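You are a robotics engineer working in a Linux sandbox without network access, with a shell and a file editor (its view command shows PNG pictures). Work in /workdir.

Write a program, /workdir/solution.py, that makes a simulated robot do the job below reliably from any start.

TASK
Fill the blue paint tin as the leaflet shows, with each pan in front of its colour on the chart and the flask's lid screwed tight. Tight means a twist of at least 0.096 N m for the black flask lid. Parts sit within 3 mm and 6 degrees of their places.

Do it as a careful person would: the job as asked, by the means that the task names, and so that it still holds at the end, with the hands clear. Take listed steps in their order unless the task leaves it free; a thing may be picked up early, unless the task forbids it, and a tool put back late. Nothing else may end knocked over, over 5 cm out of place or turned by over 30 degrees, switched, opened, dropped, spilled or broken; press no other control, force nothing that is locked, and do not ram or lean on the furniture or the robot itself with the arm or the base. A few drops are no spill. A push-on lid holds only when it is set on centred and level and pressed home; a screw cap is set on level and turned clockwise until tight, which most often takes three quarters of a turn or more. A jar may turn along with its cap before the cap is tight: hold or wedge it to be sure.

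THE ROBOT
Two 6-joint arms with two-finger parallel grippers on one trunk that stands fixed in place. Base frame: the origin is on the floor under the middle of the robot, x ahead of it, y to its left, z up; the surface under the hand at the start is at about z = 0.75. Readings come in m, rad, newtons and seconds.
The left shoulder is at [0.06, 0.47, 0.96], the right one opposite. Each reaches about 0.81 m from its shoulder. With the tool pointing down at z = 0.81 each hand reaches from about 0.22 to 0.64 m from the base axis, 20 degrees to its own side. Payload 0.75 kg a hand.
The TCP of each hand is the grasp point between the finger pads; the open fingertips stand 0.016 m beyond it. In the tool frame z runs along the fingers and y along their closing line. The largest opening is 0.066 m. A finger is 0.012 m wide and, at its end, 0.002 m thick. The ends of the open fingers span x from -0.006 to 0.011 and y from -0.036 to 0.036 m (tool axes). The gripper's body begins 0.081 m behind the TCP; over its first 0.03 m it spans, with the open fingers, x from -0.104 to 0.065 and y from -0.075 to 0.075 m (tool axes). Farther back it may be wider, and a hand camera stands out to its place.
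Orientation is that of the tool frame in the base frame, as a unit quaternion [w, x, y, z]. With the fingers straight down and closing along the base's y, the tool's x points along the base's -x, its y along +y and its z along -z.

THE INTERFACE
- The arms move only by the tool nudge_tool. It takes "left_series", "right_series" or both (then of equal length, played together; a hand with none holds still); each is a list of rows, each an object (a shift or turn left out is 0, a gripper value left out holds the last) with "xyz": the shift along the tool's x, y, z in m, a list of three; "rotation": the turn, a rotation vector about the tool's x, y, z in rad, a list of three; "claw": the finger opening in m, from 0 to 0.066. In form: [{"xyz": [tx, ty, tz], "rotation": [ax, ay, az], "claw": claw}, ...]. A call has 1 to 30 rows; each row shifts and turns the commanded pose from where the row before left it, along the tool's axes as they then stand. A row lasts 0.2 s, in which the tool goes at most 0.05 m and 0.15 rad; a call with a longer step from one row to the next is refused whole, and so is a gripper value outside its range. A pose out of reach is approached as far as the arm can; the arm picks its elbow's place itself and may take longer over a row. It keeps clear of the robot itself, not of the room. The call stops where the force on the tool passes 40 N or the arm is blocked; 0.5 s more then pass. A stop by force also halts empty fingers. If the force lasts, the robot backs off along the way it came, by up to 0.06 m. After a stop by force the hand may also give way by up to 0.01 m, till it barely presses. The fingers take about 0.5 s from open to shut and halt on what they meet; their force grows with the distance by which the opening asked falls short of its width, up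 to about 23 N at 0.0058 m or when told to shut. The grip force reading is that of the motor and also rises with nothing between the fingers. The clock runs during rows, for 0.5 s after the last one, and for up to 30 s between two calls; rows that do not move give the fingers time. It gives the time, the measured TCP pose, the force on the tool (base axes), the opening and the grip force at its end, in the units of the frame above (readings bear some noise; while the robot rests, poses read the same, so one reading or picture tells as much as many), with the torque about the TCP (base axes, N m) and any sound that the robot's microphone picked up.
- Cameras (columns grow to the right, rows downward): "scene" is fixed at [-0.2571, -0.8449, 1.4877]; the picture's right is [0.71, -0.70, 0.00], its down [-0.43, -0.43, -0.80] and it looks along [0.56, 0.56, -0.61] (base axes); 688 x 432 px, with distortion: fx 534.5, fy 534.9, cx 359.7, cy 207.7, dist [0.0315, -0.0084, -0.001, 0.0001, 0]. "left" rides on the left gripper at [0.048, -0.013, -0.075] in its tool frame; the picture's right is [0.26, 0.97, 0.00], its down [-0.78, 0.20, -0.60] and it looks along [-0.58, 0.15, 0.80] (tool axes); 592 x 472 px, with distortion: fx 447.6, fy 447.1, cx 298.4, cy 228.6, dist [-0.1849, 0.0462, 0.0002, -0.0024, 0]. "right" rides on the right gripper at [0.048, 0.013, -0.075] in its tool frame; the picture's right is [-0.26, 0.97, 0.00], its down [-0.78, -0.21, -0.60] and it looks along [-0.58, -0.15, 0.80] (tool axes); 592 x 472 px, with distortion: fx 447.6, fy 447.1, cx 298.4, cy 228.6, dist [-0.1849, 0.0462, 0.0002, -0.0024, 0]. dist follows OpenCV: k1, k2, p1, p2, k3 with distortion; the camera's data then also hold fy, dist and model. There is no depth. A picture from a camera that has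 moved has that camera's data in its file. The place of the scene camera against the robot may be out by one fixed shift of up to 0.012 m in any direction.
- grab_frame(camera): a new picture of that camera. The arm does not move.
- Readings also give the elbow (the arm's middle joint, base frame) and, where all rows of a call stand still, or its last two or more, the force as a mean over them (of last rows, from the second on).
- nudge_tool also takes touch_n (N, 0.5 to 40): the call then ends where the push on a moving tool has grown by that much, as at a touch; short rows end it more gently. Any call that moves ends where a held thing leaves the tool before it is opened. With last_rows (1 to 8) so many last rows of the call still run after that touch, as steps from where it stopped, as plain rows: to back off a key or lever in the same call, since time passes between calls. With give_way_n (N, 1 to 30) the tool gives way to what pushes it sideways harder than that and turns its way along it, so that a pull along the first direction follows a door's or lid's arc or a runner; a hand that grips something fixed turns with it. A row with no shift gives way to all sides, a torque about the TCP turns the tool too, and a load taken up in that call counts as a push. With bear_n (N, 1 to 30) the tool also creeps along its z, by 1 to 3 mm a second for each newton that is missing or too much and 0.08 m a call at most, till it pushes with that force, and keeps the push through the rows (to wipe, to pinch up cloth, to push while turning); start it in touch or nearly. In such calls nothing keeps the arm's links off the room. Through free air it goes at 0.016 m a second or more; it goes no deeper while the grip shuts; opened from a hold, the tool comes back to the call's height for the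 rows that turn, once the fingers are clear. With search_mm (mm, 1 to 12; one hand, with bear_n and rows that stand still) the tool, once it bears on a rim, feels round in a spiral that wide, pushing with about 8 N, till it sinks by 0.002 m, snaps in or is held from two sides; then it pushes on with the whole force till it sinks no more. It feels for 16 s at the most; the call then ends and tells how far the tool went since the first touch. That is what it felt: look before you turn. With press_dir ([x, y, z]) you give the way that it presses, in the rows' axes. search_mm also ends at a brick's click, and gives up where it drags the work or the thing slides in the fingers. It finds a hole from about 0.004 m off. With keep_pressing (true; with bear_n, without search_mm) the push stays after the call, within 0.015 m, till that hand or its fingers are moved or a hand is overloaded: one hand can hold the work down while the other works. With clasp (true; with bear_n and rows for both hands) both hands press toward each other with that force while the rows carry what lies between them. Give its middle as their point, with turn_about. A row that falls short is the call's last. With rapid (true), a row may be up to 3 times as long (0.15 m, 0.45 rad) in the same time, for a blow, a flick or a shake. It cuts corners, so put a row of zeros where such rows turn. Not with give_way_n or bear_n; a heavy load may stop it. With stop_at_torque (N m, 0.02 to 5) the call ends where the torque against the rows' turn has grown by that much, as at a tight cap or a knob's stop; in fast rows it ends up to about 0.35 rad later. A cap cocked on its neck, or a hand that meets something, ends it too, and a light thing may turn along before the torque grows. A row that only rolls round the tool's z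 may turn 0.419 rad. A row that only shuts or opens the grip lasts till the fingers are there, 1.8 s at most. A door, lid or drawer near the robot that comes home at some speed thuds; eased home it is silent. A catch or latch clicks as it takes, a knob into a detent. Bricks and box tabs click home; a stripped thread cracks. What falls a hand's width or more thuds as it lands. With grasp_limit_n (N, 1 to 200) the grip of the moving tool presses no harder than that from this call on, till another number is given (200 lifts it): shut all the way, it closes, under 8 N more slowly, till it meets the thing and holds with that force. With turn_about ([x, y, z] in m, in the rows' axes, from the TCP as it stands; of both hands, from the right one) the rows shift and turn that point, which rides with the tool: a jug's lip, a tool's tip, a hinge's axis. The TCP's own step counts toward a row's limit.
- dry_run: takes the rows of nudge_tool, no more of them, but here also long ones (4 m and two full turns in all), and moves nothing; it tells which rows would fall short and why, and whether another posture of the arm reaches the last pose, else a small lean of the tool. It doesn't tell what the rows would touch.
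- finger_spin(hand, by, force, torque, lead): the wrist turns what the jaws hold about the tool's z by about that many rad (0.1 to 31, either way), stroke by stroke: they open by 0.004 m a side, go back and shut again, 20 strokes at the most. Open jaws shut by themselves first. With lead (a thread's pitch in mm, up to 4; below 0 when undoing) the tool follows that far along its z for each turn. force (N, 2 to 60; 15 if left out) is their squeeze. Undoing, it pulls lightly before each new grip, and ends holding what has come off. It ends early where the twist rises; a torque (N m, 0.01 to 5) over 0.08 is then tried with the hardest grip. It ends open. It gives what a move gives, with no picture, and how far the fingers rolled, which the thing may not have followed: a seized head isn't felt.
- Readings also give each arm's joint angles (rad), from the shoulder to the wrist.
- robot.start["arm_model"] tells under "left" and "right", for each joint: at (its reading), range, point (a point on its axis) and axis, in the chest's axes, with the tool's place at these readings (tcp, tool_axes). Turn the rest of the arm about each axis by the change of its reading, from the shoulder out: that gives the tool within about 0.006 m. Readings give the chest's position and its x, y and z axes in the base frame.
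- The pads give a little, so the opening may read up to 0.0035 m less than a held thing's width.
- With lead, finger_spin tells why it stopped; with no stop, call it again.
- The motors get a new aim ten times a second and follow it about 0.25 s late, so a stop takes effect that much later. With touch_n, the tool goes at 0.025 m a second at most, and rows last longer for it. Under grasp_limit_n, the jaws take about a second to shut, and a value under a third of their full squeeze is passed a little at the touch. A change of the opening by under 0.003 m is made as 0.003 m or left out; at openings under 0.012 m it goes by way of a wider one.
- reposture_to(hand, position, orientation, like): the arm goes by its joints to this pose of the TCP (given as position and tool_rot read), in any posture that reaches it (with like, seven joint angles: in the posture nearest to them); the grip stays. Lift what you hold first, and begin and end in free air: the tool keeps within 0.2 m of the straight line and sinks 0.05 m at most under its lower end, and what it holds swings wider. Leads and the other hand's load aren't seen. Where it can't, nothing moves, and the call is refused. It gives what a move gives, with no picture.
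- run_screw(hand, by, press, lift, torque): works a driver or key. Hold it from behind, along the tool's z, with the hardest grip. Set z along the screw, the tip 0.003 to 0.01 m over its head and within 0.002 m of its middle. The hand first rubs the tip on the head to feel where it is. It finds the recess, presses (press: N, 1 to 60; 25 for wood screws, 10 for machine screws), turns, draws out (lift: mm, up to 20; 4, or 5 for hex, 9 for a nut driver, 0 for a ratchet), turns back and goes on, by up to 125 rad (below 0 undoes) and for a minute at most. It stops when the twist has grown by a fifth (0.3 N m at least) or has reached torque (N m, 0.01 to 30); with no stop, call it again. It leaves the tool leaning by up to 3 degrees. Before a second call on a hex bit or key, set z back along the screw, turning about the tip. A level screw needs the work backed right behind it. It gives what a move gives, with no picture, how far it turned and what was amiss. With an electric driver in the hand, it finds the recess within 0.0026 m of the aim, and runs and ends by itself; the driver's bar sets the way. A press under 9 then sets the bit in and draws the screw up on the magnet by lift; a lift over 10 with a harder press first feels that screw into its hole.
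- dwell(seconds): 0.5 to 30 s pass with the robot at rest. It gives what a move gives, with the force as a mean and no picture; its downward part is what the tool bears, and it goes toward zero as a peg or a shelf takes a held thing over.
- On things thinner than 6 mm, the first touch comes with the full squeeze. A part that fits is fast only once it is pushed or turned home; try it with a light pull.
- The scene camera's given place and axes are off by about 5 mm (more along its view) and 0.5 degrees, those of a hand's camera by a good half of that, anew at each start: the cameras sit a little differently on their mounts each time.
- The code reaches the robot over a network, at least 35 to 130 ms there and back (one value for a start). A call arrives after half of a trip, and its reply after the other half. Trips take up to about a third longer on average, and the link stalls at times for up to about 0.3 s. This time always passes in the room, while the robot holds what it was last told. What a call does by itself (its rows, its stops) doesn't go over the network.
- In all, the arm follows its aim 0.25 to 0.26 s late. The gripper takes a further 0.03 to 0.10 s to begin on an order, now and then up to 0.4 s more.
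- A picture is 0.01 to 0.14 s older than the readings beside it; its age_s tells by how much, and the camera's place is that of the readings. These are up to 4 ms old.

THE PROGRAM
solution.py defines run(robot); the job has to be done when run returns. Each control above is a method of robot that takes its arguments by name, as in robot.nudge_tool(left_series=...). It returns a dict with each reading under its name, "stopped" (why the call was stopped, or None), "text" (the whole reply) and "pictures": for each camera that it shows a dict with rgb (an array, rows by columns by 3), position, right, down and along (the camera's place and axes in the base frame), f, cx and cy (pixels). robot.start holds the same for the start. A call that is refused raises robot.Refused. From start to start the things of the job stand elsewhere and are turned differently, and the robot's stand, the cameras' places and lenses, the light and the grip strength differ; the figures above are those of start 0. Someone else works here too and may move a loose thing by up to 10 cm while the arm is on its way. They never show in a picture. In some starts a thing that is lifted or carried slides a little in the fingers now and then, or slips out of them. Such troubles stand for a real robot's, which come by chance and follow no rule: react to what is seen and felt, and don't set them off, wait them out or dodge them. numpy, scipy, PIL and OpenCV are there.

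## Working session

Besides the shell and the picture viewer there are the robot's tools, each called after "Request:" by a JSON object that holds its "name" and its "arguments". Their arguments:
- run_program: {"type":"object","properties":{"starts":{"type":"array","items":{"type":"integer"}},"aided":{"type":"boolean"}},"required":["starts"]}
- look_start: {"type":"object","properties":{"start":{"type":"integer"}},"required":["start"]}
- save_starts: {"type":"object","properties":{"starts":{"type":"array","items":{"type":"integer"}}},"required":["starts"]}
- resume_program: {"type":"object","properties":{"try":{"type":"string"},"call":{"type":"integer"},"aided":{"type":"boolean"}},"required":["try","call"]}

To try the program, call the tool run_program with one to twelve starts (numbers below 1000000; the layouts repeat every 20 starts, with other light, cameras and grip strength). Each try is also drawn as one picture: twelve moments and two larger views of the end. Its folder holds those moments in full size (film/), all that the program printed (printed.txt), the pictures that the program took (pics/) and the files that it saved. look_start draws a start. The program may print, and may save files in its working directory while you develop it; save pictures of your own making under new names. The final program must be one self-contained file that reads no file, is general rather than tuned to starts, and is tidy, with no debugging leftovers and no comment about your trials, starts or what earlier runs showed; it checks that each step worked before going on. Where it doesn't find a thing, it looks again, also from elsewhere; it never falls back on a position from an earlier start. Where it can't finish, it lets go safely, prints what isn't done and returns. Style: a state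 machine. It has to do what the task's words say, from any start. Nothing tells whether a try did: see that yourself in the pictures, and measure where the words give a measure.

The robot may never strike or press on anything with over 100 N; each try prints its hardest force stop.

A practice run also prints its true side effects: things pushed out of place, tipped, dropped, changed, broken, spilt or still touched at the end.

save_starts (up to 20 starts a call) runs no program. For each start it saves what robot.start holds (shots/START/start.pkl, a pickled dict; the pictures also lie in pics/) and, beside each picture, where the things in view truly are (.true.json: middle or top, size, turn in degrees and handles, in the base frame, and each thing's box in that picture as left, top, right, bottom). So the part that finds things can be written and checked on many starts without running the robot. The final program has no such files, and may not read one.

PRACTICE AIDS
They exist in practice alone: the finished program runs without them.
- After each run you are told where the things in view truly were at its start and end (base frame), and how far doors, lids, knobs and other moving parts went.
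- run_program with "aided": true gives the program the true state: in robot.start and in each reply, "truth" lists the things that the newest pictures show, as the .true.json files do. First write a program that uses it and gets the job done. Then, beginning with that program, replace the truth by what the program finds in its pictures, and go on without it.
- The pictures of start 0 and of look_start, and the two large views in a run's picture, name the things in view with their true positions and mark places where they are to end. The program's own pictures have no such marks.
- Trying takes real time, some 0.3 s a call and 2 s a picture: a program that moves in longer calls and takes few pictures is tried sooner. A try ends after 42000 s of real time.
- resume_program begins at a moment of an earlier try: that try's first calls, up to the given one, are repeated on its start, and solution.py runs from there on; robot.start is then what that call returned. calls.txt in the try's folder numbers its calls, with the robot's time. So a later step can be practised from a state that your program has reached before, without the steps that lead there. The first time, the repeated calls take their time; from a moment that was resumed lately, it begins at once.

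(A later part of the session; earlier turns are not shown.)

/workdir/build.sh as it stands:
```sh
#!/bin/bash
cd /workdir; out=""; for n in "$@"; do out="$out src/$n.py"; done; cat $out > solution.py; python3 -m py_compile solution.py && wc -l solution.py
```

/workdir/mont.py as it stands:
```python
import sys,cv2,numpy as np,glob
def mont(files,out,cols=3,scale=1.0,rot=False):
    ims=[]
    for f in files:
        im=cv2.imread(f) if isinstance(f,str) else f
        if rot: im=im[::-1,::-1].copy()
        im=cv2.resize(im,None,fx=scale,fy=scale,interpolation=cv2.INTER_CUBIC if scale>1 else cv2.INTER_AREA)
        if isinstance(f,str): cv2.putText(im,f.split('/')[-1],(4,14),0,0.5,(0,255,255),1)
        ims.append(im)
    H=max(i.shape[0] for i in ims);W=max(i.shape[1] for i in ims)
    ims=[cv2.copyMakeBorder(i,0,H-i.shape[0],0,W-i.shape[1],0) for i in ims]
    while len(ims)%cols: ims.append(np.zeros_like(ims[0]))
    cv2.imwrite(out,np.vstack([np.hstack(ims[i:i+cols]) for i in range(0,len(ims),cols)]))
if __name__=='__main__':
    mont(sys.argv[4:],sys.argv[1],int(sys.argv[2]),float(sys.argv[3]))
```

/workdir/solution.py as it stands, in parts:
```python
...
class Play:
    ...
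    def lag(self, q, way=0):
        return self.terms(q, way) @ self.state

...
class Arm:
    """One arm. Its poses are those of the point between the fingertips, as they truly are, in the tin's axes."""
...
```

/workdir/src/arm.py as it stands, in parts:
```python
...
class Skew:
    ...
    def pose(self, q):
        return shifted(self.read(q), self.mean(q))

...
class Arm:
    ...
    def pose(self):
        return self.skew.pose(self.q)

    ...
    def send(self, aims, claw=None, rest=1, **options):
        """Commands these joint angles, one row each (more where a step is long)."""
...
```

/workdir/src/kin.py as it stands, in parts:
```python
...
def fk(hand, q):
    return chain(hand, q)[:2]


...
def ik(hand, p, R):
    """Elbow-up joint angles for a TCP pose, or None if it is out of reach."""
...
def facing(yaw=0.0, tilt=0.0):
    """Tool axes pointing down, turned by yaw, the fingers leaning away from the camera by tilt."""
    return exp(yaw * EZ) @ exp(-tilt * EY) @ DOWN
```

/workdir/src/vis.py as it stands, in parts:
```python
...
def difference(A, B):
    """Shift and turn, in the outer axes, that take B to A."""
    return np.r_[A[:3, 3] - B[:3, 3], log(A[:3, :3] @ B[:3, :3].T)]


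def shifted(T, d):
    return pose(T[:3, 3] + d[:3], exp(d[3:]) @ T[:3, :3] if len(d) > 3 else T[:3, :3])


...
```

```bash
cd /workdir && cat src/kin.py src/vis.py src/find.py; ls; ls runs 2>/dev/null | tail
```

```text
from collections import namedtuple
from itertools import islice

import numpy as np
import cv2
from scipy.linalg import block_diag
from scipy.optimize import linear_sum_assignment
from scipy.spatial.transform import Rotation

HANDS = ("left", "right")
SIGN = {"left": -1.0, "right": 1.0}
SHOULDER = {"left": np.array([0.06, 0.47, 0.96]), "right": np.array([0.06, -0.47, 0.96])}
UPPER = np.array([0.05955, 0.0, 0.3])
FOREARM, HAND = 0.3, 0.1997
Q_LOW = np.array([-3.05, -1.81, 0.035, -3.05, -1.83, -3.05])
Q_HIGH = np.array([3.05, 1.22, 3.10, 3.05, 2.19, 3.05])
EX, EY, EZ = np.eye(3)
DOWN = np.diag([-1.0, 1.0, -1.0])


def exp(v):
    return cv2.Rodrigues(np.asarray(v, float).reshape(3, 1))[0]


def log(R):
    return Rotation.from_matrix(R).as_rotvec()


def wrap(a, period=2 * np.pi):
    return (a + period / 2) % period - period / 2


def chain(hand, q):
    """TCP position, tool axes, and each joint's point and axis."""
    s = SIGN[hand]
    R, p = np.eye(3), SHOULDER[hand]
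    points, axes = [], []
    links = (0 * EZ, UPPER, 0 * EZ, FOREARM * EZ, 0 * EZ, HAND * EZ)
    for angle, axis, link in zip(q, (s * EZ, EY, EY, s * EZ, EY, s * EZ), links):
        points.append(p)
        axes.append(R @ axis)
        R = R @ exp(axis * angle)
        p = p + R @ link
    return p, R, np.array(points), np.array(axes)


def fk(hand, q):
    return chain(hand, q)[:2]


def jacobian(hand, q):
    p, _, points, axes = chain(hand, q)
    return np.vstack([np.cross(axes, p - points).T, axes.T])


def gravity(hand, q):
    """Roughly the torque, in N m, that the arm's weight puts on each joint."""
    _, R, points, axes = chain(hand, q)
    masses = ((0.7, points[1:3].mean(0), 2), (0.6, points[2:5:2].mean(0), 3), (0.9, points[4] + 0.09 * R[:, 2], 6))
    return sum(-9.81 * kg * np.cross(axes, at - points)[:, 2] * (np.arange(6) < joints) for kg, at, joints in masses)


def ik(hand, p, R):
    """Elbow-up joint angles for a TCP pose, or None if it is out of reach."""
    s = SIGN[hand]
    w = p - HAND * R[:, 2] - SHOULDER[hand]
    upper, bend = np.hypot(UPPER[0], UPPER[2]), np.arctan2(UPPER[0], UPPER[2])
    c = (w @ w - upper ** 2 - FOREARM ** 2) / (2 * upper * FOREARM)
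    if abs(c) > 1:
        return None
    elbow = np.arccos(c)
    q1 = s * np.arctan2(w[1], w[0])
    lean = np.arctan2(np.hypot(w[0], w[1]), w[2])
    q2 = lean - np.arctan2(FOREARM * np.sin(elbow), upper + FOREARM * c) - bend
    q3 = elbow + bend
    M = (exp(s * q1 * EZ) @ exp((q2 + q3) * EY)).T @ R
    q5 = np.arccos(np.clip(M[2, 2], -1, 1))
    return np.array([q1, q2, q3, s * np.arctan2(M[1, 2], M[0, 2]), q5, s * np.arctan2(M[2, 1], -M[2, 0])])


def read_joints(hand, reply):
    """Joint angles, sharpened by the finer readings of the TCP and the elbow."""
    q = np.delete(np.array(reply[hand + "_joint angles"], float), 2)
    p, R, points, axes = chain(hand, q)
    J = jacobian(hand, q)
    Je = np.cross(axes, points[2] - points).T * [1, 1, 0, 0, 0, 0]
    w, x, y, z = reply[hand + "_tool_rot"]
    turn = log(Rotation.from_quat([x, y, z, w]).as_matrix() @ R.T)
    A = np.vstack([np.eye(6) / 6e-4, J[:3] / 1e-4, J[3:] / 7e-4, Je / 1e-4])
    b = np.r_[np.zeros(6), (reply[hand + "_position"] - p) / 1e-4, turn / 7e-4,
              (reply[hand + "_elbow"] - points[2]) / 1e-4]
    return q + np.linalg.lstsq(A, b, rcond=None)[0]


def facing(yaw=0.0, tilt=0.0):
    """Tool axes pointing down, turned by yaw, the fingers leaning away from the camera by tilt."""
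    return exp(yaw * EZ) @ exp(-tilt * EY) @ DOWN
MM = 1e-3
LIGHT, CHROMA, WARM, COOL, VIVID, PALE = range(6)


def pose(p, R=np.eye(3)):
    T = np.eye(4)
    T[:3, :3], T[:3, 3] = R, p
    return T


def flat(x, y, z, yaw=0.0):
    """A level pose, its place given in mm."""
    return pose(np.array([x, y, z]) * MM, exp(yaw * EZ))


def inverse(T):
    return pose(-T[:3, :3].T @ T[:3, 3], T[:3, :3].T)


def apply(T, X):
    return np.asarray(X) @ T[:3, :3].T + T[:3, 3]


def step(d):
    return pose(d[:3], exp(d[3:]))


def unstep(T):
    return np.r_[T[:3, 3], log(T[:3, :3])]


def difference(A, B):
    """Shift and turn, in the outer axes, that take B to A."""
    return np.r_[A[:3, 3] - B[:3, 3], log(A[:3, :3] @ B[:3, :3].T)]


def shifted(T, d):
    return pose(T[:3, 3] + d[:3], exp(d[3:]) @ T[:3, :3] if len(d) > 3 else T[:3, :3])


def heading(T):
    return np.arctan2(T[1, 0], T[0, 0])


def level(T):
    return pose(T[:3, 3], exp(heading(T) * EZ))


def raised(T, mm):
    return shifted(T, EZ * mm * MM)


def turned(T, point, yaw):
    """The pose turned about the upright through the point."""
    return pose(point, exp(yaw * EZ)) @ pose(-point) @ T


def cross_matrix(v):
    return np.cross(np.eye(3), v)


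def lever(p):
    """Takes a small shift and turn about the origin to the same motion about the point p."""
    return np.block([[np.eye(3), -cross_matrix(p)], [np.zeros((3, 3)), np.eye(3)]])


def sample(image, uv):
    uv = np.asarray(uv, np.float32)
    rows = uv.reshape(len(uv), -1, 2)
    out = cv2.remap(image, rows[..., 0], rows[..., 1], cv2.INTER_LINEAR, borderMode=cv2.BORDER_REPLICATE)
    return out.reshape(uv.shape[:-1] + image.shape[2:])


class View:
    """One picture, with the camera's pose T and the channels in which edges are sought."""

    def __init__(self, picture):
        self.focal = np.array([picture["f"], picture.get("fy", picture["f"])], float)
        self.centre = np.array([picture["cx"], picture["cy"]], float)
        self.dist = np.array(picture.get("dist", np.zeros(5)), float)
        u, _, v = np.linalg.svd(np.stack([picture["right"], picture["down"], picture["along"]], 1))
        self.T = pose(picture["position"], u @ v)
        rgb = cv2.GaussianBlur(np.asarray(picture["rgb"], np.float32), (0, 0), 0.7)
        high, low = rgb.max(2), rgb.min(2)
        plain = (high - low < 0.3 * high) & (high >= np.percentile(high, 60))
        white = np.percentile(rgb[plain] if plain.sum() > 500 else rgb.reshape(-1, 3), 80, axis=0)
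        self.rgb = (rgb / np.maximum(white, 1)).astype(np.float32)
        self.hsv = cv2.cvtColor(self.rgb, cv2.COLOR_RGB2HSV)
        high, low = self.rgb.max(2), self.rgb.min(2)
        self.size = np.array(high.shape[::-1])
        red, blue = self.rgb[..., 0], self.rgb[..., 2]
        cool = cv2.GaussianBlur(np.clip(4 * (blue - red) / (blue + red + 0.05), -0.2, 0.5), (0, 0), 1.0)
        self.channels = np.stack([self.rgb.mean(2), high - low, red - blue, cool, (high - low) / (high + 0.05), low])
        self.masked = np.zeros(high.shape, bool)

    def pixel(self, Y):
        """Pixels of points given in the camera's axes."""
        z = np.maximum(Y[..., 2], 1e-3)
        x, y = np.clip(Y[..., 0] / z, -1.3, 1.3), np.clip(Y[..., 1] / z, -1.3, 1.3)
        k1, k2, p1, p2, k3 = self.dist
        r2 = x * x + y * y
        g = 1 + r2 * (k1 + r2 * (k2 + r2 * k3))
        bent = [x * g + 2 * p1 * x * y + p2 * (r2 + 2 * x * x), y * g + p1 * (r2 + 2 * y * y) + 2 * p2 * x * y]
        return np.stack(bent, -1) * self.focal + self.centre

    def project(self, X):
        return self.pixel(apply(inverse(self.T), X))

    def on_plane(self, uv, z):
        """Where the rays through these pixels meet the level plane at z."""
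        K = np.array([[self.focal[0], 0, self.centre[0]], [0, self.focal[1], self.centre[1]], [0, 0, 1]])
        plain = cv2.undistortPointsIter(np.asarray(uv, float).reshape(-1, 1, 2), K, self.dist, None, None,
                                        (cv2.TERM_CRITERIA_COUNT, 15, 0)).reshape(-1, 2)
        rays = np.c_[plain, np.ones(len(plain))] @ self.T[:3, :3].T
        return self.T[:3, 3] + rays * ((z - self.T[2, 3]) / np.minimum(rays[:, 2], -1e-3))[:, None]

    def inside(self, uv, margin=3):
        return np.all((uv >= margin) & (uv <= self.size - 1 - margin), -1)

    def clear(self, uv):
        i = np.clip(np.round(uv).astype(int), 0, self.size - 1)
        return self.inside(uv) & ~self.masked[i[..., 1], i[..., 0]]

    def tinted(self, hues, vivid=0.22):
        hue, saturation, value = np.moveaxis(self.hsv, 2, 0)
        return ((hue - hues[0]) % 360 < hues[1] - hues[0]) & (saturation > vivid) & (value > 0.12) & ~self.masked

    def cover(self, Y, grow=2):
        """Leaves out the pixels behind the hull of these points (camera's axes)."""
        mask = np.zeros(self.masked.shape, np.uint8)
        hull = cv2.convexHull(np.round(self.pixel(Y)).astype(np.int32))
        cv2.fillConvexPoly(mask, hull, 1)
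        cv2.polylines(mask, [hull], True, 1, 2 * grow)
        self.masked = self.masked | (mask > 0)

    def patches(self, mask, z):
        """Middle, heading, length, width and filled share of each patch, laid on the level plane at z."""
        mask = cv2.morphologyEx(mask.astype(np.uint8), cv2.MORPH_OPEN, np.ones((3, 3), np.uint8))
        found = []
        for contour in cv2.findContours(mask, cv2.RETR_LIST, cv2.CHAIN_APPROX_NONE)[0]:
            if len(contour) < 20:
                continue
            points = (self.on_plane(contour[:, 0], z)[:, :2] / MM).astype(np.float32)
            middle, (a, b), angle = cv2.minAreaRect(points)
            found.append((np.array(middle), np.radians(angle + 90 * (b > a)), max(a, b), min(a, b),
                          cv2.contourArea(points) / max(a * b, 1e-6)))
        return found

    def spots(self, image, levels, z, lengths, widths):
        """Middle and heading of the compact patches of this size that stand out at any of the levels."""
        soft = cv2.GaussianBlur(image, (0, 0), 1.5)
        plain = (self.hsv[..., 1] < 0.45) & ~self.masked
        found = []
        for least in levels:
            found += [(-fill, tuple(middle), yaw) for middle, yaw, length, width, fill
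                      in self.patches((soft > least) & plain, z)
                      if lengths[0] < length < lengths[1] and widths[0] < width < widths[1] and fill > 0.55]
        kept = []
        for _, middle, yaw in sorted(found):
            if all(np.linalg.norm(np.subtract(middle, other)) > 5 for other, _ in kept):
                kept.append((middle, yaw))
        return kept[:10]


def edge(a, b, high, channel, spacing=2.5, trim=1.0):
    """Rows [point, tangent, side on which the channel is higher, channel] along an edge given in mm."""
    a, b = np.array(a, float), np.array(b, float)
    length = np.linalg.norm(b - a)
    t = (b - a) / length
    s = np.linspace(trim, length - trim, max(2, int(length / spacing)))
    return np.array([np.r_[(a + t * d) * MM, t, high, channel] for d in s])


def frame(x, y, z, hx, hy, inward, channel, **options):
    """The four edges of a level rectangle; inward is 1 if the channel is higher inside it."""
    rows = []
    for s in (-1, 1):
        rows.append(edge((x + s * hx, y - hy, z), (x + s * hx, y + hy, z), -s * inward * EX, channel, **options))
        rows.append(edge((x - hx, y + s * hy, z), (x + hx, y + s * hy, z), -s * inward * EY, channel, **options))
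    return np.vstack(rows)


def ring(radius, z, inward, channel, count=40):
    a = np.arange(count) * 2 * np.pi / count
    out = np.c_[np.cos(a), np.sin(a), 0 * a]
    return np.c_[(out * radius + z * EZ) * MM, np.cross(EZ, out), -inward * out, np.full(count, channel)]


def box_outline(eye, half, top, channel):
    """The silhouette of an upright square box; the channel is higher inside it."""
    rows = []
    for k in range(4):
        out, along = exp(k * np.pi / 2 * EZ)[:, :2].T
        seen = eye @ out > half * MM
        middle = out * half + EZ * top * (not seen)
        rows.append(edge(middle - along * half, middle + along * half, EZ if seen else -out, channel, 2, 3))
        if seen != (eye @ along > half * MM):
            corner = (out + along) * (half - 0.2)
            rows.append(edge(corner, corner + top * EZ, -out - along, channel, 2, 2))
    return np.vstack(rows)


def block(x, y, z0, z1, hx, hy):
    return np.array([[x - hx, y - hy, z0], [x + hx, y + hy, z1]]) * MM


def corners(box):
    return np.array([[box[i, 0], box[j, 1], box[k, 2]] for i in (0, 1) for j in (0, 1) for k in (0, 1)])


def distance(X, box):
    """The least distance from the points to the box."""
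    return np.linalg.norm(np.maximum(np.maximum(box[0] - X, X - box[1]), 0), axis=1).min()


def hidden(X, eye, blocks):
    """Which points lie behind one of the blocks, seen from the eye."""
    d = eye - X
    d = d / np.linalg.norm(d, axis=1)[:, None] + 1e-12
    t = (np.asarray(blocks)[None] - (X + d * 0.4 * MM)[:, None, None]) / d[:, None, None]
    near, far = t.min(2).max(2), t.max(2).min(2)
    return np.any(far > np.maximum(near, 0), 1)


def outline(view, C, edges):
    """Pixels and picture normals (toward the higher side) of edges, C taking them to camera axes."""
    uv = view.pixel(apply(C, edges[:, :3]))
    t = view.pixel(apply(C, edges[:, :3] + edges[:, 3:6] * MM)) - uv
    side = view.pixel(apply(C, edges[:, :3] + edges[:, 6:9] * MM)) - uv
    n = np.c_[-t[:, 1], t[:, 0]] / (np.linalg.norm(t, axis=1)[:, None] + 1e-9)
    return uv, n * np.sign(np.sum(n * side, 1))[:, None]


def seek(view, uv, n, channel, reach):
    """Distance along each normal to the best rising edge, and that edge's strength."""
    s = np.arange(-reach - 2, reach + 3)
    t = np.c_[-n[:, 1], n[:, 0]]
    grid = uv[:, None, None] + s[None, :, None, None] * n[:, None, None] \
        + np.array([-2, 0, 2])[None, None, :, None] * t[:, None, None]
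    profile = np.zeros(grid.shape[:2])
    for c in np.unique(channel):
        profile[channel == c] = sample(view.channels[int(c)], grid[channel == c]).mean(2)
    rise = profile[:, 2:] - profile[:, :-2]
    mid = rise[:, 1:-1]
    peak = view.clear(grid[:, 2:-2, 1]) & (mid >= rise[:, :-2]) & (mid >= rise[:, 2:]) & (mid > 0)
    worth = np.where(peak, np.sqrt(np.clip(mid, 0, 0.25)) * np.exp(-0.6 * (s[2:-2] / reach) ** 2), 0)
    k = worth.argmax(1)
    i = np.arange(len(k))
    a, b, c = rise[i, k], rise[i, k + 1], rise[i, k + 2]
    offset = s[2:-2][k] + 0.5 * (a - c) / np.minimum(a - 2 * b + c, -1e-9)
    return np.where(peak[i, k], offset, 0), np.where(peak[i, k], b, 0)


def best_shift(view, uv, n, channel, reach):
    """The shift of the whole outline, in pixels, that puts most of it on edges."""
    s = np.arange(-reach, reach + 1, 2)
    shifts = np.stack(np.meshgrid(s, s), -1).reshape(-1, 2)
    score = np.zeros(len(shifts))
    for c in np.unique(channel):
        soft = cv2.GaussianBlur(view.channels[int(c)], (0, 0), 2.0)
        at = np.round(uv[channel == c]).astype(int)[:, None] + shifts[None]
        i = np.clip(at, 0, view.size - 1)
        slope = sum(cv2.Sobel(soft, cv2.CV_32F, 1 - k, k)[i[..., 1], i[..., 0]] * n[channel == c, k, None]
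                    for k in (0, 1))
        score += (np.tanh(slope / 0.12) * view.clear(at)).sum(0)
    return shifts[np.argmax(score * np.exp(-0.1 * np.sum(shifts ** 2, 1) / reach ** 2))]


Fit = namedtuple("Fit", "C covariance share count")


def align(view, C, model, spread, reaches=(10, 6, 4, 3, 2), search=0):
    """Fits the pose C (model to camera) of a model to the picture's edges.

    model gives the edges seen from an eye. spread is the covariance of the first guess in the
    model's axes, or its six deviations. share is the part of the outline in view that was matched.
    """
    prior = C
    weight = np.linalg.inv(spread if np.ndim(spread) == 2 else np.diag(np.square(spread)))
    for reach in ((0,) if search else ()) + tuple(reaches):
        edges = model(inverse(C)[:3, 3])
        edges = edges[view.clear(view.pixel(apply(C, edges[:, :3])))]
        if len(edges) < 8:
            return Fit(prior, np.linalg.inv(weight), 0.0, 0)
        uv, n = outline(view, C, edges)
        if reach:
            offset, strength = seek(view, uv, n, edges[:, 9], reach)
        else:
            offset, strength = n @ best_shift(view, uv, n, edges[:, 9], search), np.ones(len(uv))
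        goal = np.sum(uv * n, 1) + offset
        trust = np.clip((strength - 0.012) / 0.06, 0, 1)
        for _ in range(3):
            now, *nudged = (np.sum(view.pixel(apply(T, edges[:, :3])) * n, 1) for T in [C] + [C @ N for N in NUDGES])
            J = (np.array(nudged) - now).T / 1e-5
            r = goal - now
            scale = max(0.5, 0.25 * reach, np.median(np.abs(r[trust >= trust.mean()]))) if reach else 20
            w = trust / (1 + (r / scale) ** 2) ** 2 / min(scale, 2) ** 2 / 2
            H = J.T @ (J * w[:, None]) + weight
            C = C @ step(np.linalg.solve(H, J.T @ (w * r) - weight @ unstep(inverse(prior) @ C)))
    count = int(np.sum((np.abs(r) < 1.2) & (trust > 0.1)))
    return Fit(C, np.linalg.inv(H), count / len(edges), count)


NUDGES = [step(d * 1e-5) for d in np.eye(6)]


def chart_guesses(view):
    """Poses of the tin that put its chart on a row of evenly spaced colour patches, the likeliest first."""
    spots = [(middle, k) for k, colour in enumerate(HUES) if colour != "brown"
             for middle, _, length, width, _ in view.patches(view.tinted(HUES[colour]), CHART_Z * MM)
             if 24 < length < 42 and 12 < width < 24]
    if len(spots) < 3:
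        return []
    middles, kinds = np.array([s[0] for s in spots]), np.array([s[1] for s in spots])
    guesses = []
    for i, j in zip(*np.nonzero(abs(np.linalg.norm(middles[:, None] - middles, axis=2) - WELL_PITCH) < 4)):
        pitch = middles[j] - middles[i]
        for _ in range(2):
            place = np.round((middles - middles[i]) @ pitch / (pitch @ pitch))
            row = (np.linalg.norm(middles - middles[i] - np.outer(place, pitch), axis=1) < 5) & (abs(place) < 8)
            pitch = np.polyfit(place[row], middles[row], 1)[0] if row.sum() > 2 else pitch
        for first in range(int(-place[row].min()), int(8 - place[row].max()) if row.sum() > 2 else 0):
            k = (first + place[row]).astype(int)
            yaw = np.arctan2(pitch[0], -pitch[1])
            T = flat(*middles[row].mean(0), 0, yaw) @ flat(-CHART_X, -WELL_YS[k].mean(), 0)
            if all(np.linalg.norm(unstep(inverse(T) @ other)) > 0.012 for _, other in guesses):
                guesses.append((row.sum() + np.sum(kinds[row] == k) + np.cos(yaw), T))
    return [T for _, T in sorted(guesses, key=lambda g: -g[0])]


def find_tin(view):
    """The tin's fit in the picture, with no earlier knowledge of its place."""
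    for T in chart_guesses(view)[:6]:
        fit = align(view, inverse(view.T) @ T, tin_model, [0.02] * 3 + [0.07] * 3, (16, 12, 8, 6, 4, 3, 2))
        if fit.share > 0.6 and fit.count > 150:
            return fit
    return None


def follow_tin(arm, view):
    """The tin's fit near where the arm expects it."""
    B = lever(-arm.pose()[:3, 3])
    doubt = arm.skew.covariance(arm.q) * 4 + np.diag([0.7 * MM] * 3 + [0.004] * 3) ** 2
    blur = 450 * np.sqrt(np.trace(doubt[:3, :3]) / 0.15 ** 2 + np.trace(doubt[3:, 3:])) / 2
    fit = align(view, inverse(view.T), tin_model, B @ doubt @ B.T, search=int(min(blur + 8, 50)) * (blur > 7))
    return fit if fit.share > 0.6 and fit.count >= 40 else None


def read_chart(view):
    """The colours of the chart, in the order of the wells; None unless each is seen just once."""
    uv = view.project(np.array([[(CHART_X + dx, y, CHART_Z) for dx in range(-8, 9, 2)] for y in WELL_YS]) * MM)
    if view.clear(uv).sum(1).min() < 3:
        return None
    hue, _, value = np.array([np.median(sample(view.hsv, row[view.clear(row)]), 0) for row in uv]).T
    cost = np.array([np.abs(wrap(hue - np.mean(HUES[colour]), 360)) for colour in HUES])
    cost[list(HUES).index("brown")] += 40 * value / value.max()
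    colours, wells = linear_sum_assignment(cost.T)[::-1]
    return [list(HUES)[k] for k in colours] if cost[colours, wells].max() < 55 else None


def find_part(view, part, heights):
    """The part's pose in the picture, if it stands at about one of these heights (mm) and not too far off."""
    found = [part.fit(view, T, [0.006, 0.006, 0.004, 0.02, 0.02, 0.25], 10) for z in heights
             for T in part.guesses(view, z) if np.linalg.norm(T[:3, 3] - view.T[:3, 3]) < 0.36]
    found = [(share, T) for T, share in found if T is not None and part.confirmed(view, T)]
    return max(found, key=lambda f: f[0])[1] if found else None
__pycache__
an1.py
an10.py
an2.py
an3.py
an4.py
an5.py
an6.py
an7.py
an8.py
an9.py
ba.pkl
ba0.py
ba1.py
build.sh
cal1.py
cal2.py
cal3.py
cal4.py
cal5.py
cal6.py
cal7.py
dev.py
fing0.py
fing1.py
fing2.py
fing3.py
hue.py
kin0.py
lay.py
look1.py
mont.py
old
ov.py
pics
runs
shots
solution.py
src
start0
t1.py
t10.py
t2.py
t3.py
t4.py
t5.py
t6.py
t7.py
t8.py
t9.py
v
views9.pkl
017_start0
017_start10
017_start3
017_start5
017_start6
017_start7
017_start8
017_start9
018_start8
019_start8
```

```bash
cd /workdir && ls shots/0 shots/0/pics runs/017_start0 && cat shots/0/pics/*scene*.true.json | head -c 5000; ls v | tail -30
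```

```text
runs/017_start0:
calls.txt
film
film.png
log.pkl
pics
printed.txt
solution.py
state.pkl

shots/0:
pics
start.pkl

shots/0/pics:
000_left.json
000_left.png
000_left.true.json
000_right.json
000_right.png
000_right.true.json
000_scene.json
000_scene.png
000_scene.true.json
{"time_s": 0.0, "things": [{"name": "yellow paint pan", "centre": [0.34, -0.23, 0.762], "size": [0.019, 0.03, 0.013], "yaw": -65.0, "tilt": 0, "foot_top_z": [0.756, 0.769], "box": [346, 221, 360, 236]}, {"name": "orange paint pan", "centre": [0.393, 0.165, 0.762], "size": [0.019, 0.03, 0.013], "yaw": -97.0, "tilt": 0, "foot_top_z": [0.756, 0.769], "box": [254, 144, 268, 154]}, {"name": "red paint pan", "centre": [0.393, -0.165, 0.762], "size": [0.019, 0.03, 0.013], "yaw": -87.0, "tilt": 0, "foot_top_z": [0.756, 0.769], "box": [343, 198, 357, 211]}, {"name": "purple paint pan", "centre": [0.333, 0.225, 0.762], "size": [0.019, 0.03, 0.013], "yaw": -90.0, "tilt": 0, "foot_top_z": [0.756, 0.769], "box": [221, 144, 236, 154]}, {"name": "blue paint pan", "centre": [0.333, -0.165, 0.762], "size": [0.019, 0.03, 0.013], "yaw": -94.0, "tilt": 0, "foot_top_z": [0.756, 0.769]}, {"name": "teal paint pan", "centre": [0.393, 0.225, 0.762], "size": [0.019, 0.03, 0.013], "yaw": -82.0, "tilt": 0, "foot_top_z": [0.756, 0.769], "box": [241, 136, 254, 146]}, {"name": "green paint pan", "centre": [0.333, 0.165, 0.762], "size": [0.019, 0.03, 0.013], "yaw": -92.0, "tilt": 0, "foot_top_z": [0.756, 0.769], "box": [234, 153, 249, 164]}, {"name": "brown paint pan", "centre": [0.393, -0.225, 0.762], "size": [0.019, 0.03, 0.013], "yaw": -84.0, "tilt": 0, "foot_top_z": [0.756, 0.769], "box": [361, 209, 376, 223]}, {"name": "red travel brush", "centre": [0.467, 0.208, 0.77], "size": [0.009, 0.009, 0.15], "yaw": -33.0, "tilt":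 90, "foot_top_z": [0.766, 0.775], "box": [257, 120, 291, 141]}, {"name": "square water flask", "centre": [0.467, -0.175, 0.774], "size": [0.036, 0.036, 0.037], "yaw": -90.0, "tilt": 0, "foot_top_z": [0.756, 0.793], "box": [365, 180, 387, 201]}, {"name": "black flask lid", "centre": [0.448, -0.236, 0.763], "size": [0.028, 0.028, 0.014], "yaw": -95.0, "tilt": 0, "foot_top_z": [0.756, 0.769], "box": [383, 202, 396, 214]}, {"name": "blue paint tin", "centre": [0.352, 0.0, 0.769], "size": [0.234, 0.102, 0.026], "yaw": -90.0, "tilt": 0, "foot_top_z": [0.756, 0.782], "box": [242, 149, 309, 215]}, {"name": "paint parts board", "centre": [0.405, 0.0, 0.761], "size": [0.62, 0.226, 0.022], "yaw": -90.0, "tilt": 0, "foot_top_z": [0.75, 0.772], "box": [197, 117, 421, 263]}, {"name": "paint tin lid", "centre": [0.456, 0.0, 0.762], "handles": [[0.506, 0.0, 0.778]], "moves": "turns", "axis": [0.0, 1.0, 0.0], "pivot": [0.404, 0.0, 0.781], "now": 180.0, "shut_open": [0.0, 180.0], "box": [277, 135, 369, 193]}, {"name": "eraser", "centre": [0.6, -0.275, 0.756], "size": [0.062, 0.022, 0.012], "yaw": -65.0, "tilt": 0, "foot_top_z": [0.75, 0.762]}, {"name": "watercolour block", "centre": [0.64, -0.115, 0.754], "size": [0.18, 0.126, 0.009], "yaw": -90.0, "tilt": 0, "foot_top_z": [0.75, 0.759], "box": [363, 135, 441, 184]}]}a.png
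b.png
c.png
leaf0.png
left.png
right.png
sc0.png
sc12.png
sc18.png
sc6.png
```

View /workdir/v/leaf0.png

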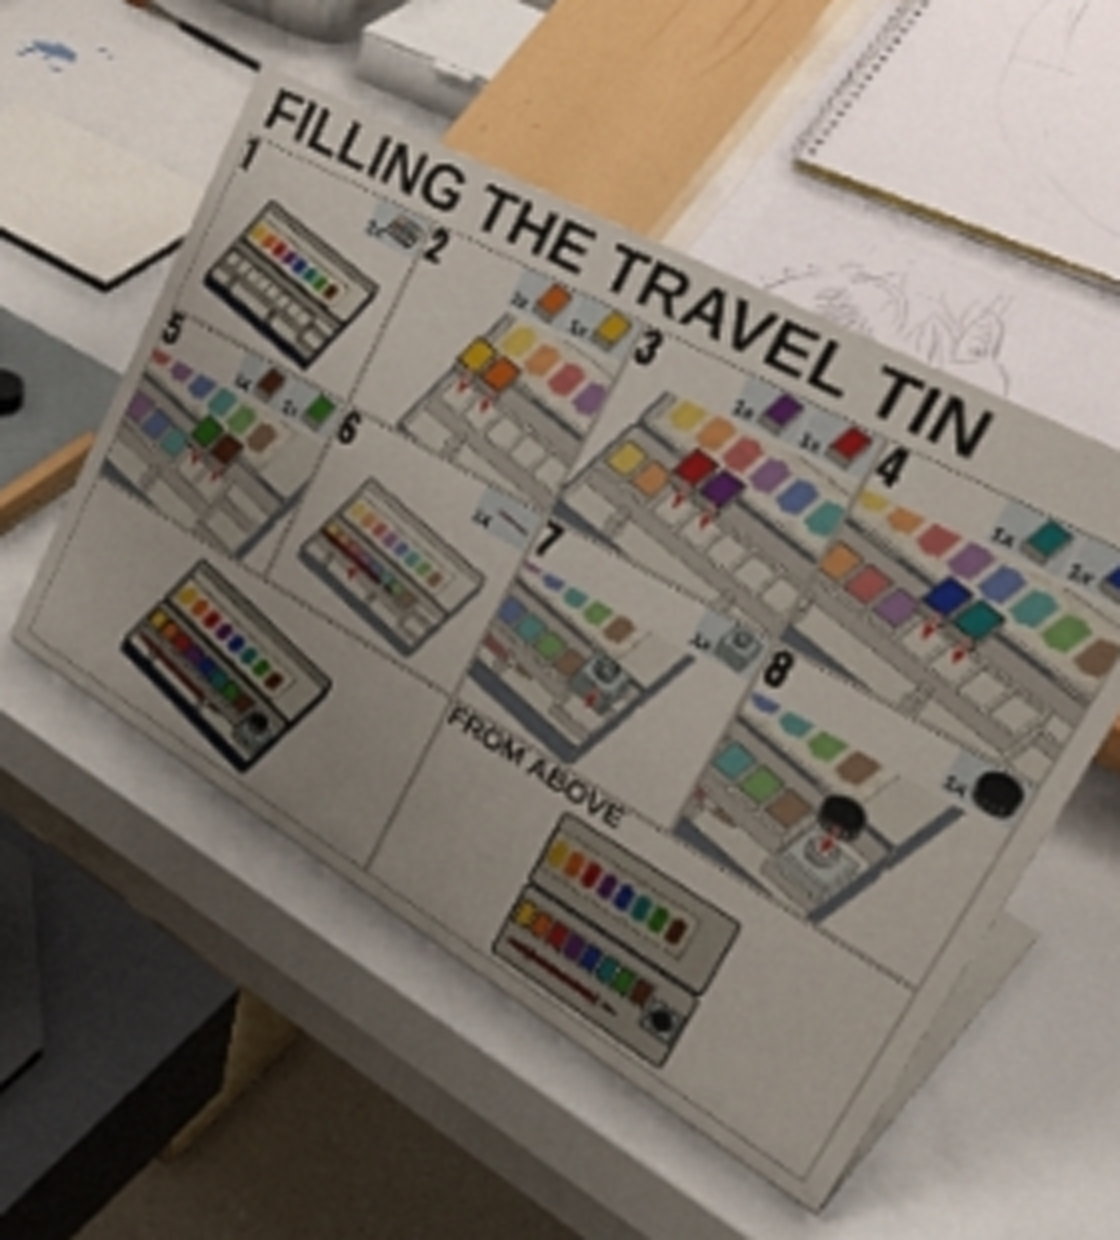

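View /workdir/runs/017_start0/film.png

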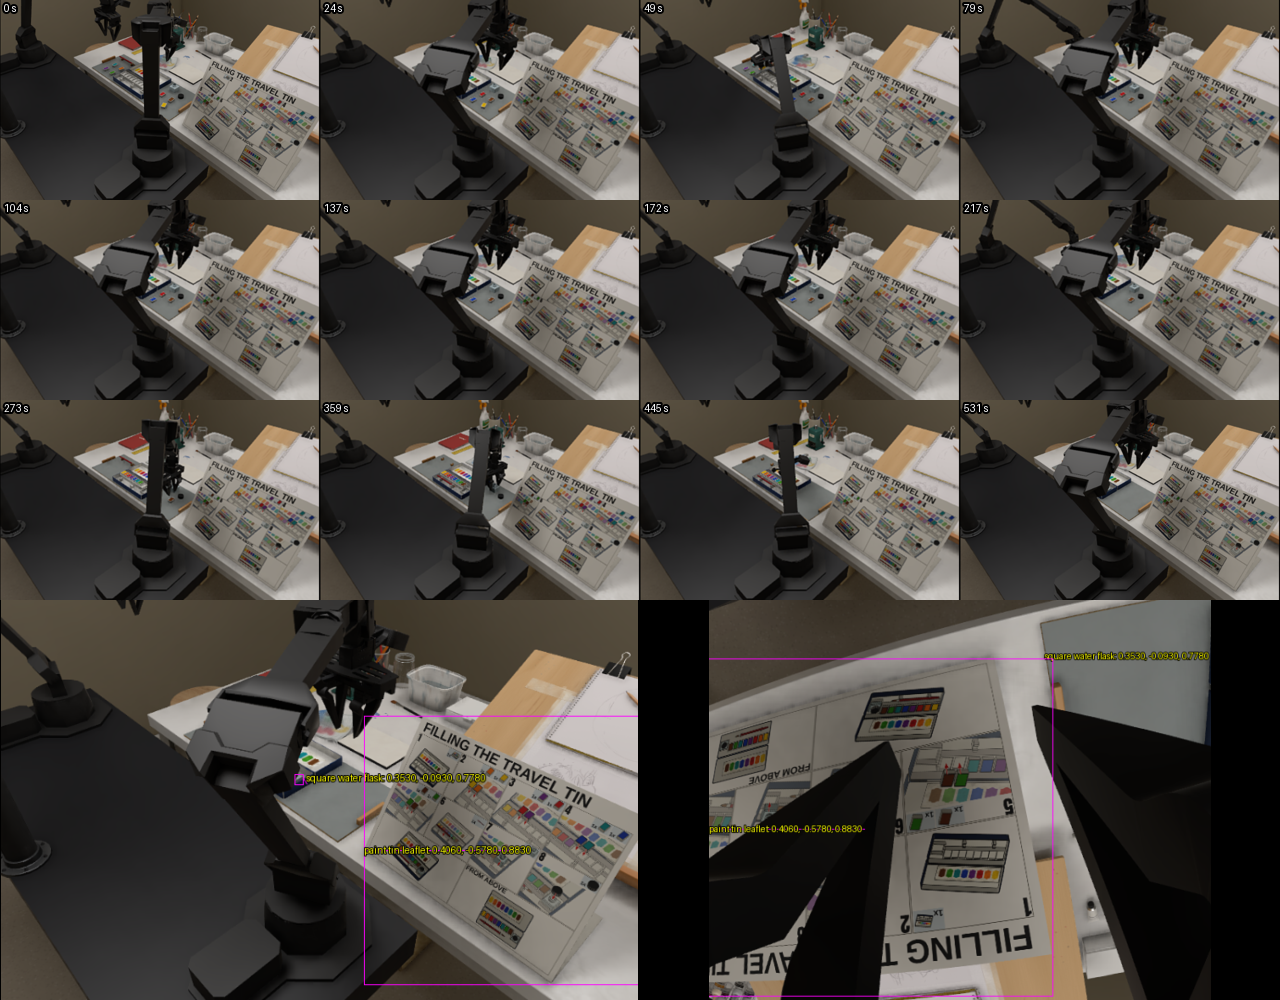

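```bash
cd /workdir && grep -l leaflet shots/*/pics/*.true.json | head -30; python3 - <<'E'
import json,glob
for f in sorted(glob.glob('shots/*/pics/*.true.json')):
    for t in json.load(open(f))['things']:
        if 'leaflet' in t['name']: print(f,t)
E
cat src/exp9.py; cat src/only.py src/resume.py; cat shots/0/pics/000_scene.json
```

```text
shots/16/pics/000_left.true.json
shots/16/pics/000_right.true.json
shots/16/pics/000_scene.true.json
shots/17/pics/000_left.true.json
shots/17/pics/000_right.true.json
shots/17/pics/000_scene.true.json
shots/4/pics/000_left.true.json
shots/4/pics/000_right.true.json
shots/4/pics/000_scene.true.json
shots/5/pics/000_left.true.json
shots/5/pics/000_right.true.json
shots/5/pics/000_scene.true.json
shots/16/pics/000_left.true.json {'name': 'paint tin leaflet', 'centre': [0.332, -0.604, 0.883], 'size': [0.42, 0.193, 0.265], 'yaw': -93.0, 'tilt': 0, 'foot_top_z': [0.75, 1.015]}
shots/16/pics/000_right.true.json {'name': 'paint tin leaflet', 'centre': [0.332, -0.604, 0.883], 'size': [0.42, 0.193, 0.265], 'yaw': -93.0, 'tilt': 0, 'foot_top_z': [0.75, 1.015], 'box': [-23, -36, 340, 263]}
shots/16/pics/000_scene.true.json {'name': 'paint tin leaflet', 'centre': [0.332, -0.604, 0.883], 'size': [0.42, 0.193, 0.265], 'yaw': -93.0, 'tilt': 0, 'foot_top_z': [0.75, 1.015], 'box': [393, 59, 551, 202]}
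shots/17/pics/000_left.true.json {'name': 'paint tin leaflet', 'centre': [0.464, -0.56, 0.883], 'size': [0.42, 0.193, 0.265], 'yaw': -92.0, 'tilt': 0, 'foot_top_z': [0.75, 1.015]}
shots/17/pics/000_right.true.json {'name': 'paint tin leaflet', 'centre': [0.464, -0.56, 0.883], 'size': [0.42, 0.193, 0.265], 'yaw': -92.0, 'tilt': 0, 'foot_top_z': [0.75, 1.015], 'box': [-19, 86, 259, 494]}
shots/17/pics/000_scene.true.json {'name': 'paint tin leaflet', 'centre': [0.464, -0.56, 0.883], 'size': [0.42, 0.193, 0.265], 'yaw': -92.0, 'tilt': 0, 'foot_top_z': [0.75, 1.015], 'box': [367, 3, 543, 193]}
shots/4/pics/000_left.true.json {'name': 'paint tin leaflet', 'centre': [0.55, -0.456, 0.883], 'size': [0.42, 0.193, 0.265], 'yaw': -95.0, 'tilt': 0, 'foot_top_z': [0.75, 1.015]}
shots/4/pics/000_right.true.json {'name': 'paint tin leaflet', 'centre': [0.55, -0.456, 0.883], 'size': [0.42, 0.193, 0.265], 'yaw': -95.0, 'tilt': 0, 'foot_top_z': [0.75, 1.015], 'box': [-23, 183, 280, 494]}
shots/4/pics/000_scene.true.json {'name': 'paint tin leaflet', 'centre': [0.55, -0.456, 0.883], 'size': [0.42, 0.193, 0.265], 'yaw': -95.0, 'tilt': 0, 'foot_top_z': [0.75, 1.015], 'box': [406, 98, 723, 436]}
shots/5/pics/000_left.true.json {'name': 'paint tin leaflet', 'centre': [0.526, -0.477, 0.883], 'size': [0.42, 0.193, 0.265], 'yaw': -95.0, 'tilt': 0, 'foot_top_z': [0.75, 1.015]}
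shots/5/pics/000_right.true.json {'name': 'paint tin leaflet', 'centre': [0.526, -0.477, 0.883], 'size': [0.42, 0.193, 0.265], 'yaw': -95.0, 'tilt': 0, 'foot_top_z': [0.75, 1.015], 'box': [-23, 175, 242, 494]}
shots/5/pics/000_scene.true.json {'name': 'paint tin leaflet', 'centre': [0.526, -0.477, 0.883], 'size': [0.42, 0.193, 0.265], 'yaw': -95.0, 'tilt': 0, 'foot_top_z': [0.75, 1.015], 'box': [387, 40, 532, 199]}

import re,pickle
def run(robot):
    out=[];rng=np.random.default_rng(0)
    arms={h:Arm(robot,h) for h in HANDS}
    for h,arm in arms.items():
        arm.send([ik(h,np.array([0.3,arm.side*0.4,1.08]),facing())])
    def dry(arm,poses,claw):
        rows=[];C=arm.command
        for T in poses:
            d=unstep(inverse(C)@T);C=T;rows.append({"xyz":d[:3].tolist(),"rotation":d[3:].tolist(),"claw":claw})
        return robot.dry_run(**{arm.hand+'_series':rows})['text']
    def probe(h,y,z,R,claw):
        arm=arms[h];xs=0.29-0.005*np.arange(27)
        t=dry(arm,[pose([0.3,y,1.0],facing(np.clip(heading(pose([0,0,0],R@DOWN.T)),-1.5,1.5))),pose([0.3,y,1.0],R),pose([0.3,y,z],R)]+[pose([x,y,z],R) for x in xs],claw)
        m=re.search(r'\(row (\d+): ([^;]*); short by ([\d.]+)',t)
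        out.append((h,y,z,R,claw,t,m and (int(m[1]),m[2],float(m[3]))))
    for h,s in(("right",-1),("left",1)):
        for claw in (0.066,0.04,0.01): probe(h,s*0.17,0.775,facing(-s*np.pi/2),claw)
        for y in (0.4,0.3,0.1,0.0,-0.05): probe(h,s*y,0.775,facing(-s*np.pi/2),0.04)
        for z in (0.76,0.79,0.805,0.82,0.835,0.85,0.87,0.9,0.93): probe(h,s*0.17,z,facing(-s*np.pi/2),0.04)
        for yaw in range(-105,136,15):
            for z in (0.775,0.81): probe(h,s*0.12,z,facing(-s*np.radians(yaw)),0.04)
        for i in range(70):
            probe(h,s*rng.uniform(-0.02,0.35),rng.uniform(0.765,0.87),exp(rng.uniform(-0.15,0.3)*EY)@facing(-s*rng.uniform(-1.7,2.2),rng.uniform(-0.2,0.45)),0.04)
    pickle.dump(out,open('probe.pkl','wb'))

_choose=Job.choose
def choose(self):
    self.parts.sort(key=lambda p:not isinstance(p,(Flask,Lid)))
    if self.parts[1].done: return self.finish
    return _choose(self)
Job.choose=choose

def restore(robot,run):
    s=pickle.load(open('/workdir/runs/'+run+'/state.pkl','rb'))
    job=Job.__new__(Job);job.robot=robot;job.arms=[];job.board=np.eye(4)
    for h,d in zip(HANDS,s['arms']):
        a=Arm.__new__(Arm);a.robot,a.hand,a.side=robot,h,-SIGN[h];a.skew=Skew(h);a.play=Play(h)
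        a.skew.__dict__.update(d['skew']);a.play.__dict__.update(d['play']);a.command,a.mount,a.parked=d['command'],d['mount'],d['parked']
        a.take(robot.start);job.arms.append(a)
    job.parts=[]
    for n,d in s['parts']:
        p=globals()[n].__new__(globals()[n]);p.__dict__.update(d);job.parts.append(p)
    job.held=s['held'];job.plan=Plan(**s['plan']);job.arm=job.arms[HANDS.index(job.plan.arm)];job.plan=job.plan._replace(arm=job.arm)
    job.part=next((p for p in job.parts if not p.done),None)
    return job
def truth(robot,hand):
    r=robot.grab_frame(camera=hand)
    for t in r.get('truth',[]):
        if 'flask' in t['name'] or t['name']=='blue paint tin': print('      TRUE',{k:v for k,v in t.items() if k not in('box','size')})
def catch_up(job,run):
    for e in pickle.load(open('/workdir/runs/'+run+'/log.pkl','rb')):
        if 'aims' in e:
            a=job.arms[HANDS.index(e['h'])];a.command=pose(*fk(a.hand,e['aims'][-1]));a.play.state=e['play']
            if 'E' in e: a.command=e['E']@a.command
{"position": [-0.2571, -0.8449, 1.4877], "right": [0.7101, -0.7041, 0.0], "down": [-0.4267, -0.4304, -0.7954], "along": [0.5601, 0.5648, -0.6061], "f": 534.5, "cx": 359.7, "cy": 207.7, "fy": 534.9, "dist": [0.0315, -0.0084, -0.001, 0.0001, 0], "model": "radial", "age_s": 0.028}
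```

```bash
cd /workdir && cat > src/exp10.py <<'E'

def run(robot):
    arm=Arm(robot,'right')
    def go(p,R):
        q0=arm.q;T0=pose(*fk('right',q0));d=difference(pose(np.array(p),R),T0)
        aims=[]
        for i in range(1,13):
            T=shifted(T0,d*i/12);q=ik('right',T[:3,3],T[:3,:3]);aims.append(q-arm.play.lag(q))
        arm.send(aims,claw=66)
    go([0.28,-0.4,1.08],facing())
    go([0.27,-0.64,1.0],facing(0,0.2))
    for p,t in (([0.30,-0.66,0.88],0.0),([0.32,-0.66,0.84],0.0),([0.335,-0.67,0.82],0.1),([0.335,-0.68,0.81],0.1)):
        go(p,facing(0,t));robot.grab_frame(camera='right')
E
./build.sh kin vis model arm exp10
```

```text
1000 solution.py
```

Request:
{"name": "run_program", "arguments": {"starts": [17]}}

```text
start 17: the program ran to its end; ended at 20 s after 10 calls; force stops 0; side effects: none; picture: runs/020_start17/film.png
truly, at the start (base frame, m): yellow paint pan middle [0.333, -0.225, 0.762], turned -85.0 degrees; orange paint pan middle [0.393, 0.165, 0.762], turned -97.0 degrees; red paint pan middle [0.378, -0.181, 0.762], turned -31.0 degrees; purple paint pan middle [0.333, 0.225, 0.762], turned -90.0 degrees; blue paint pan middle [0.333, -0.165, 0.762], turned -94.0 degrees; teal paint pan middle [0.393, 0.225, 0.762], turned -82.0 degrees; green paint pan middle [0.317, 0.164, 0.762], turned -161.0 degrees; brown paint pan middle [0.393, -0.225, 0.762], turned -84.0 degrees; red travel brush middle [0.467, 0.208, 0.77], turned -32.0 degrees; square water flask middle [0.467, -0.175, 0.774], turned -90.0 degrees; black flask lid middle [0.467, -0.245, 0.763], turned -90.0 degrees; blue paint tin middle [0.352, 0.0, 0.769], turned -90.0 degrees; paint parts board middle [0.405, 0.0, 0.761],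 turned -90.0 degrees; paint tin lid middle [0.456, 0.0, 0.762], turned to 180.0 degrees (shut 0.0, open 180.0); eraser middle [0.6, -0.275, 0.756], turned -65.0 degrees; paint tin leaflet middle [0.464, -0.56, 0.883], turned -92.0 degrees
truly, at the end (base frame, m): yellow paint pan middle [0.333, -0.225, 0.762], turned -85.0 degrees; orange paint pan middle [0.393, 0.165, 0.762], turned -97.0 degrees; red paint pan middle [0.378, -0.181, 0.762], turned -31.0 degrees; purple paint pan middle [0.333, 0.225, 0.762], turned -90.0 degrees; blue paint pan middle [0.333, -0.165, 0.762], turned -94.0 degrees; teal paint pan middle [0.393, 0.225, 0.762], turned -82.0 degrees; green paint pan middle [0.317, 0.164, 0.762], turned -161.0 degrees; brown paint pan middle [0.393, -0.225, 0.762], turned -84.0 degrees; red travel brush middle [0.467, 0.208, 0.77], turned -32.0 degrees; square water flask middle [0.467, -0.175, 0.774], turned -90.0 degrees; black flask lid middle [0.467, -0.245, 0.763], turned -90.0 degrees; paint tin leaflet middle [0.464, -0.56, 0.883], turned -92.0 degrees; blue paint tin middle [0.352, 0.0, 0.769], turned -90.0 degrees; paint parts board middle [0.405, 0.0, 0.761], turned -90.0 degrees; paint tin lid middle [0.456, 0.0, 0.762], turned to 180.0 degrees (shut 0.0, open 180.0); creature sketch middle [0.684, -0.623, 0.835], its own corners [[0.601, -0.504, 0.797], [0.601, -0.742, 0.796], [0.767, -0.741, 0.874], [0.767, -0.504, 0.874]], 93% lying open
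truly, parts that move: paint tin lid turns from 0 (shut) to 180 (open) degrees: 180 at the start, 180 to 180 on the way, 180 at the end
```

```bash
cd /workdir && ls runs/020_start17/pics && python3 mont.py v/a.png 2 1.2 runs/020_start17/pics/*right.png
```

```text
000_left.json
000_left.png
000_right.json
000_right.png
000_scene.json
000_scene.png
005_right.json
005_right.png
008_right.json
008_right.png
010_right.json
010_right.png
013_right.json
013_right.png
```

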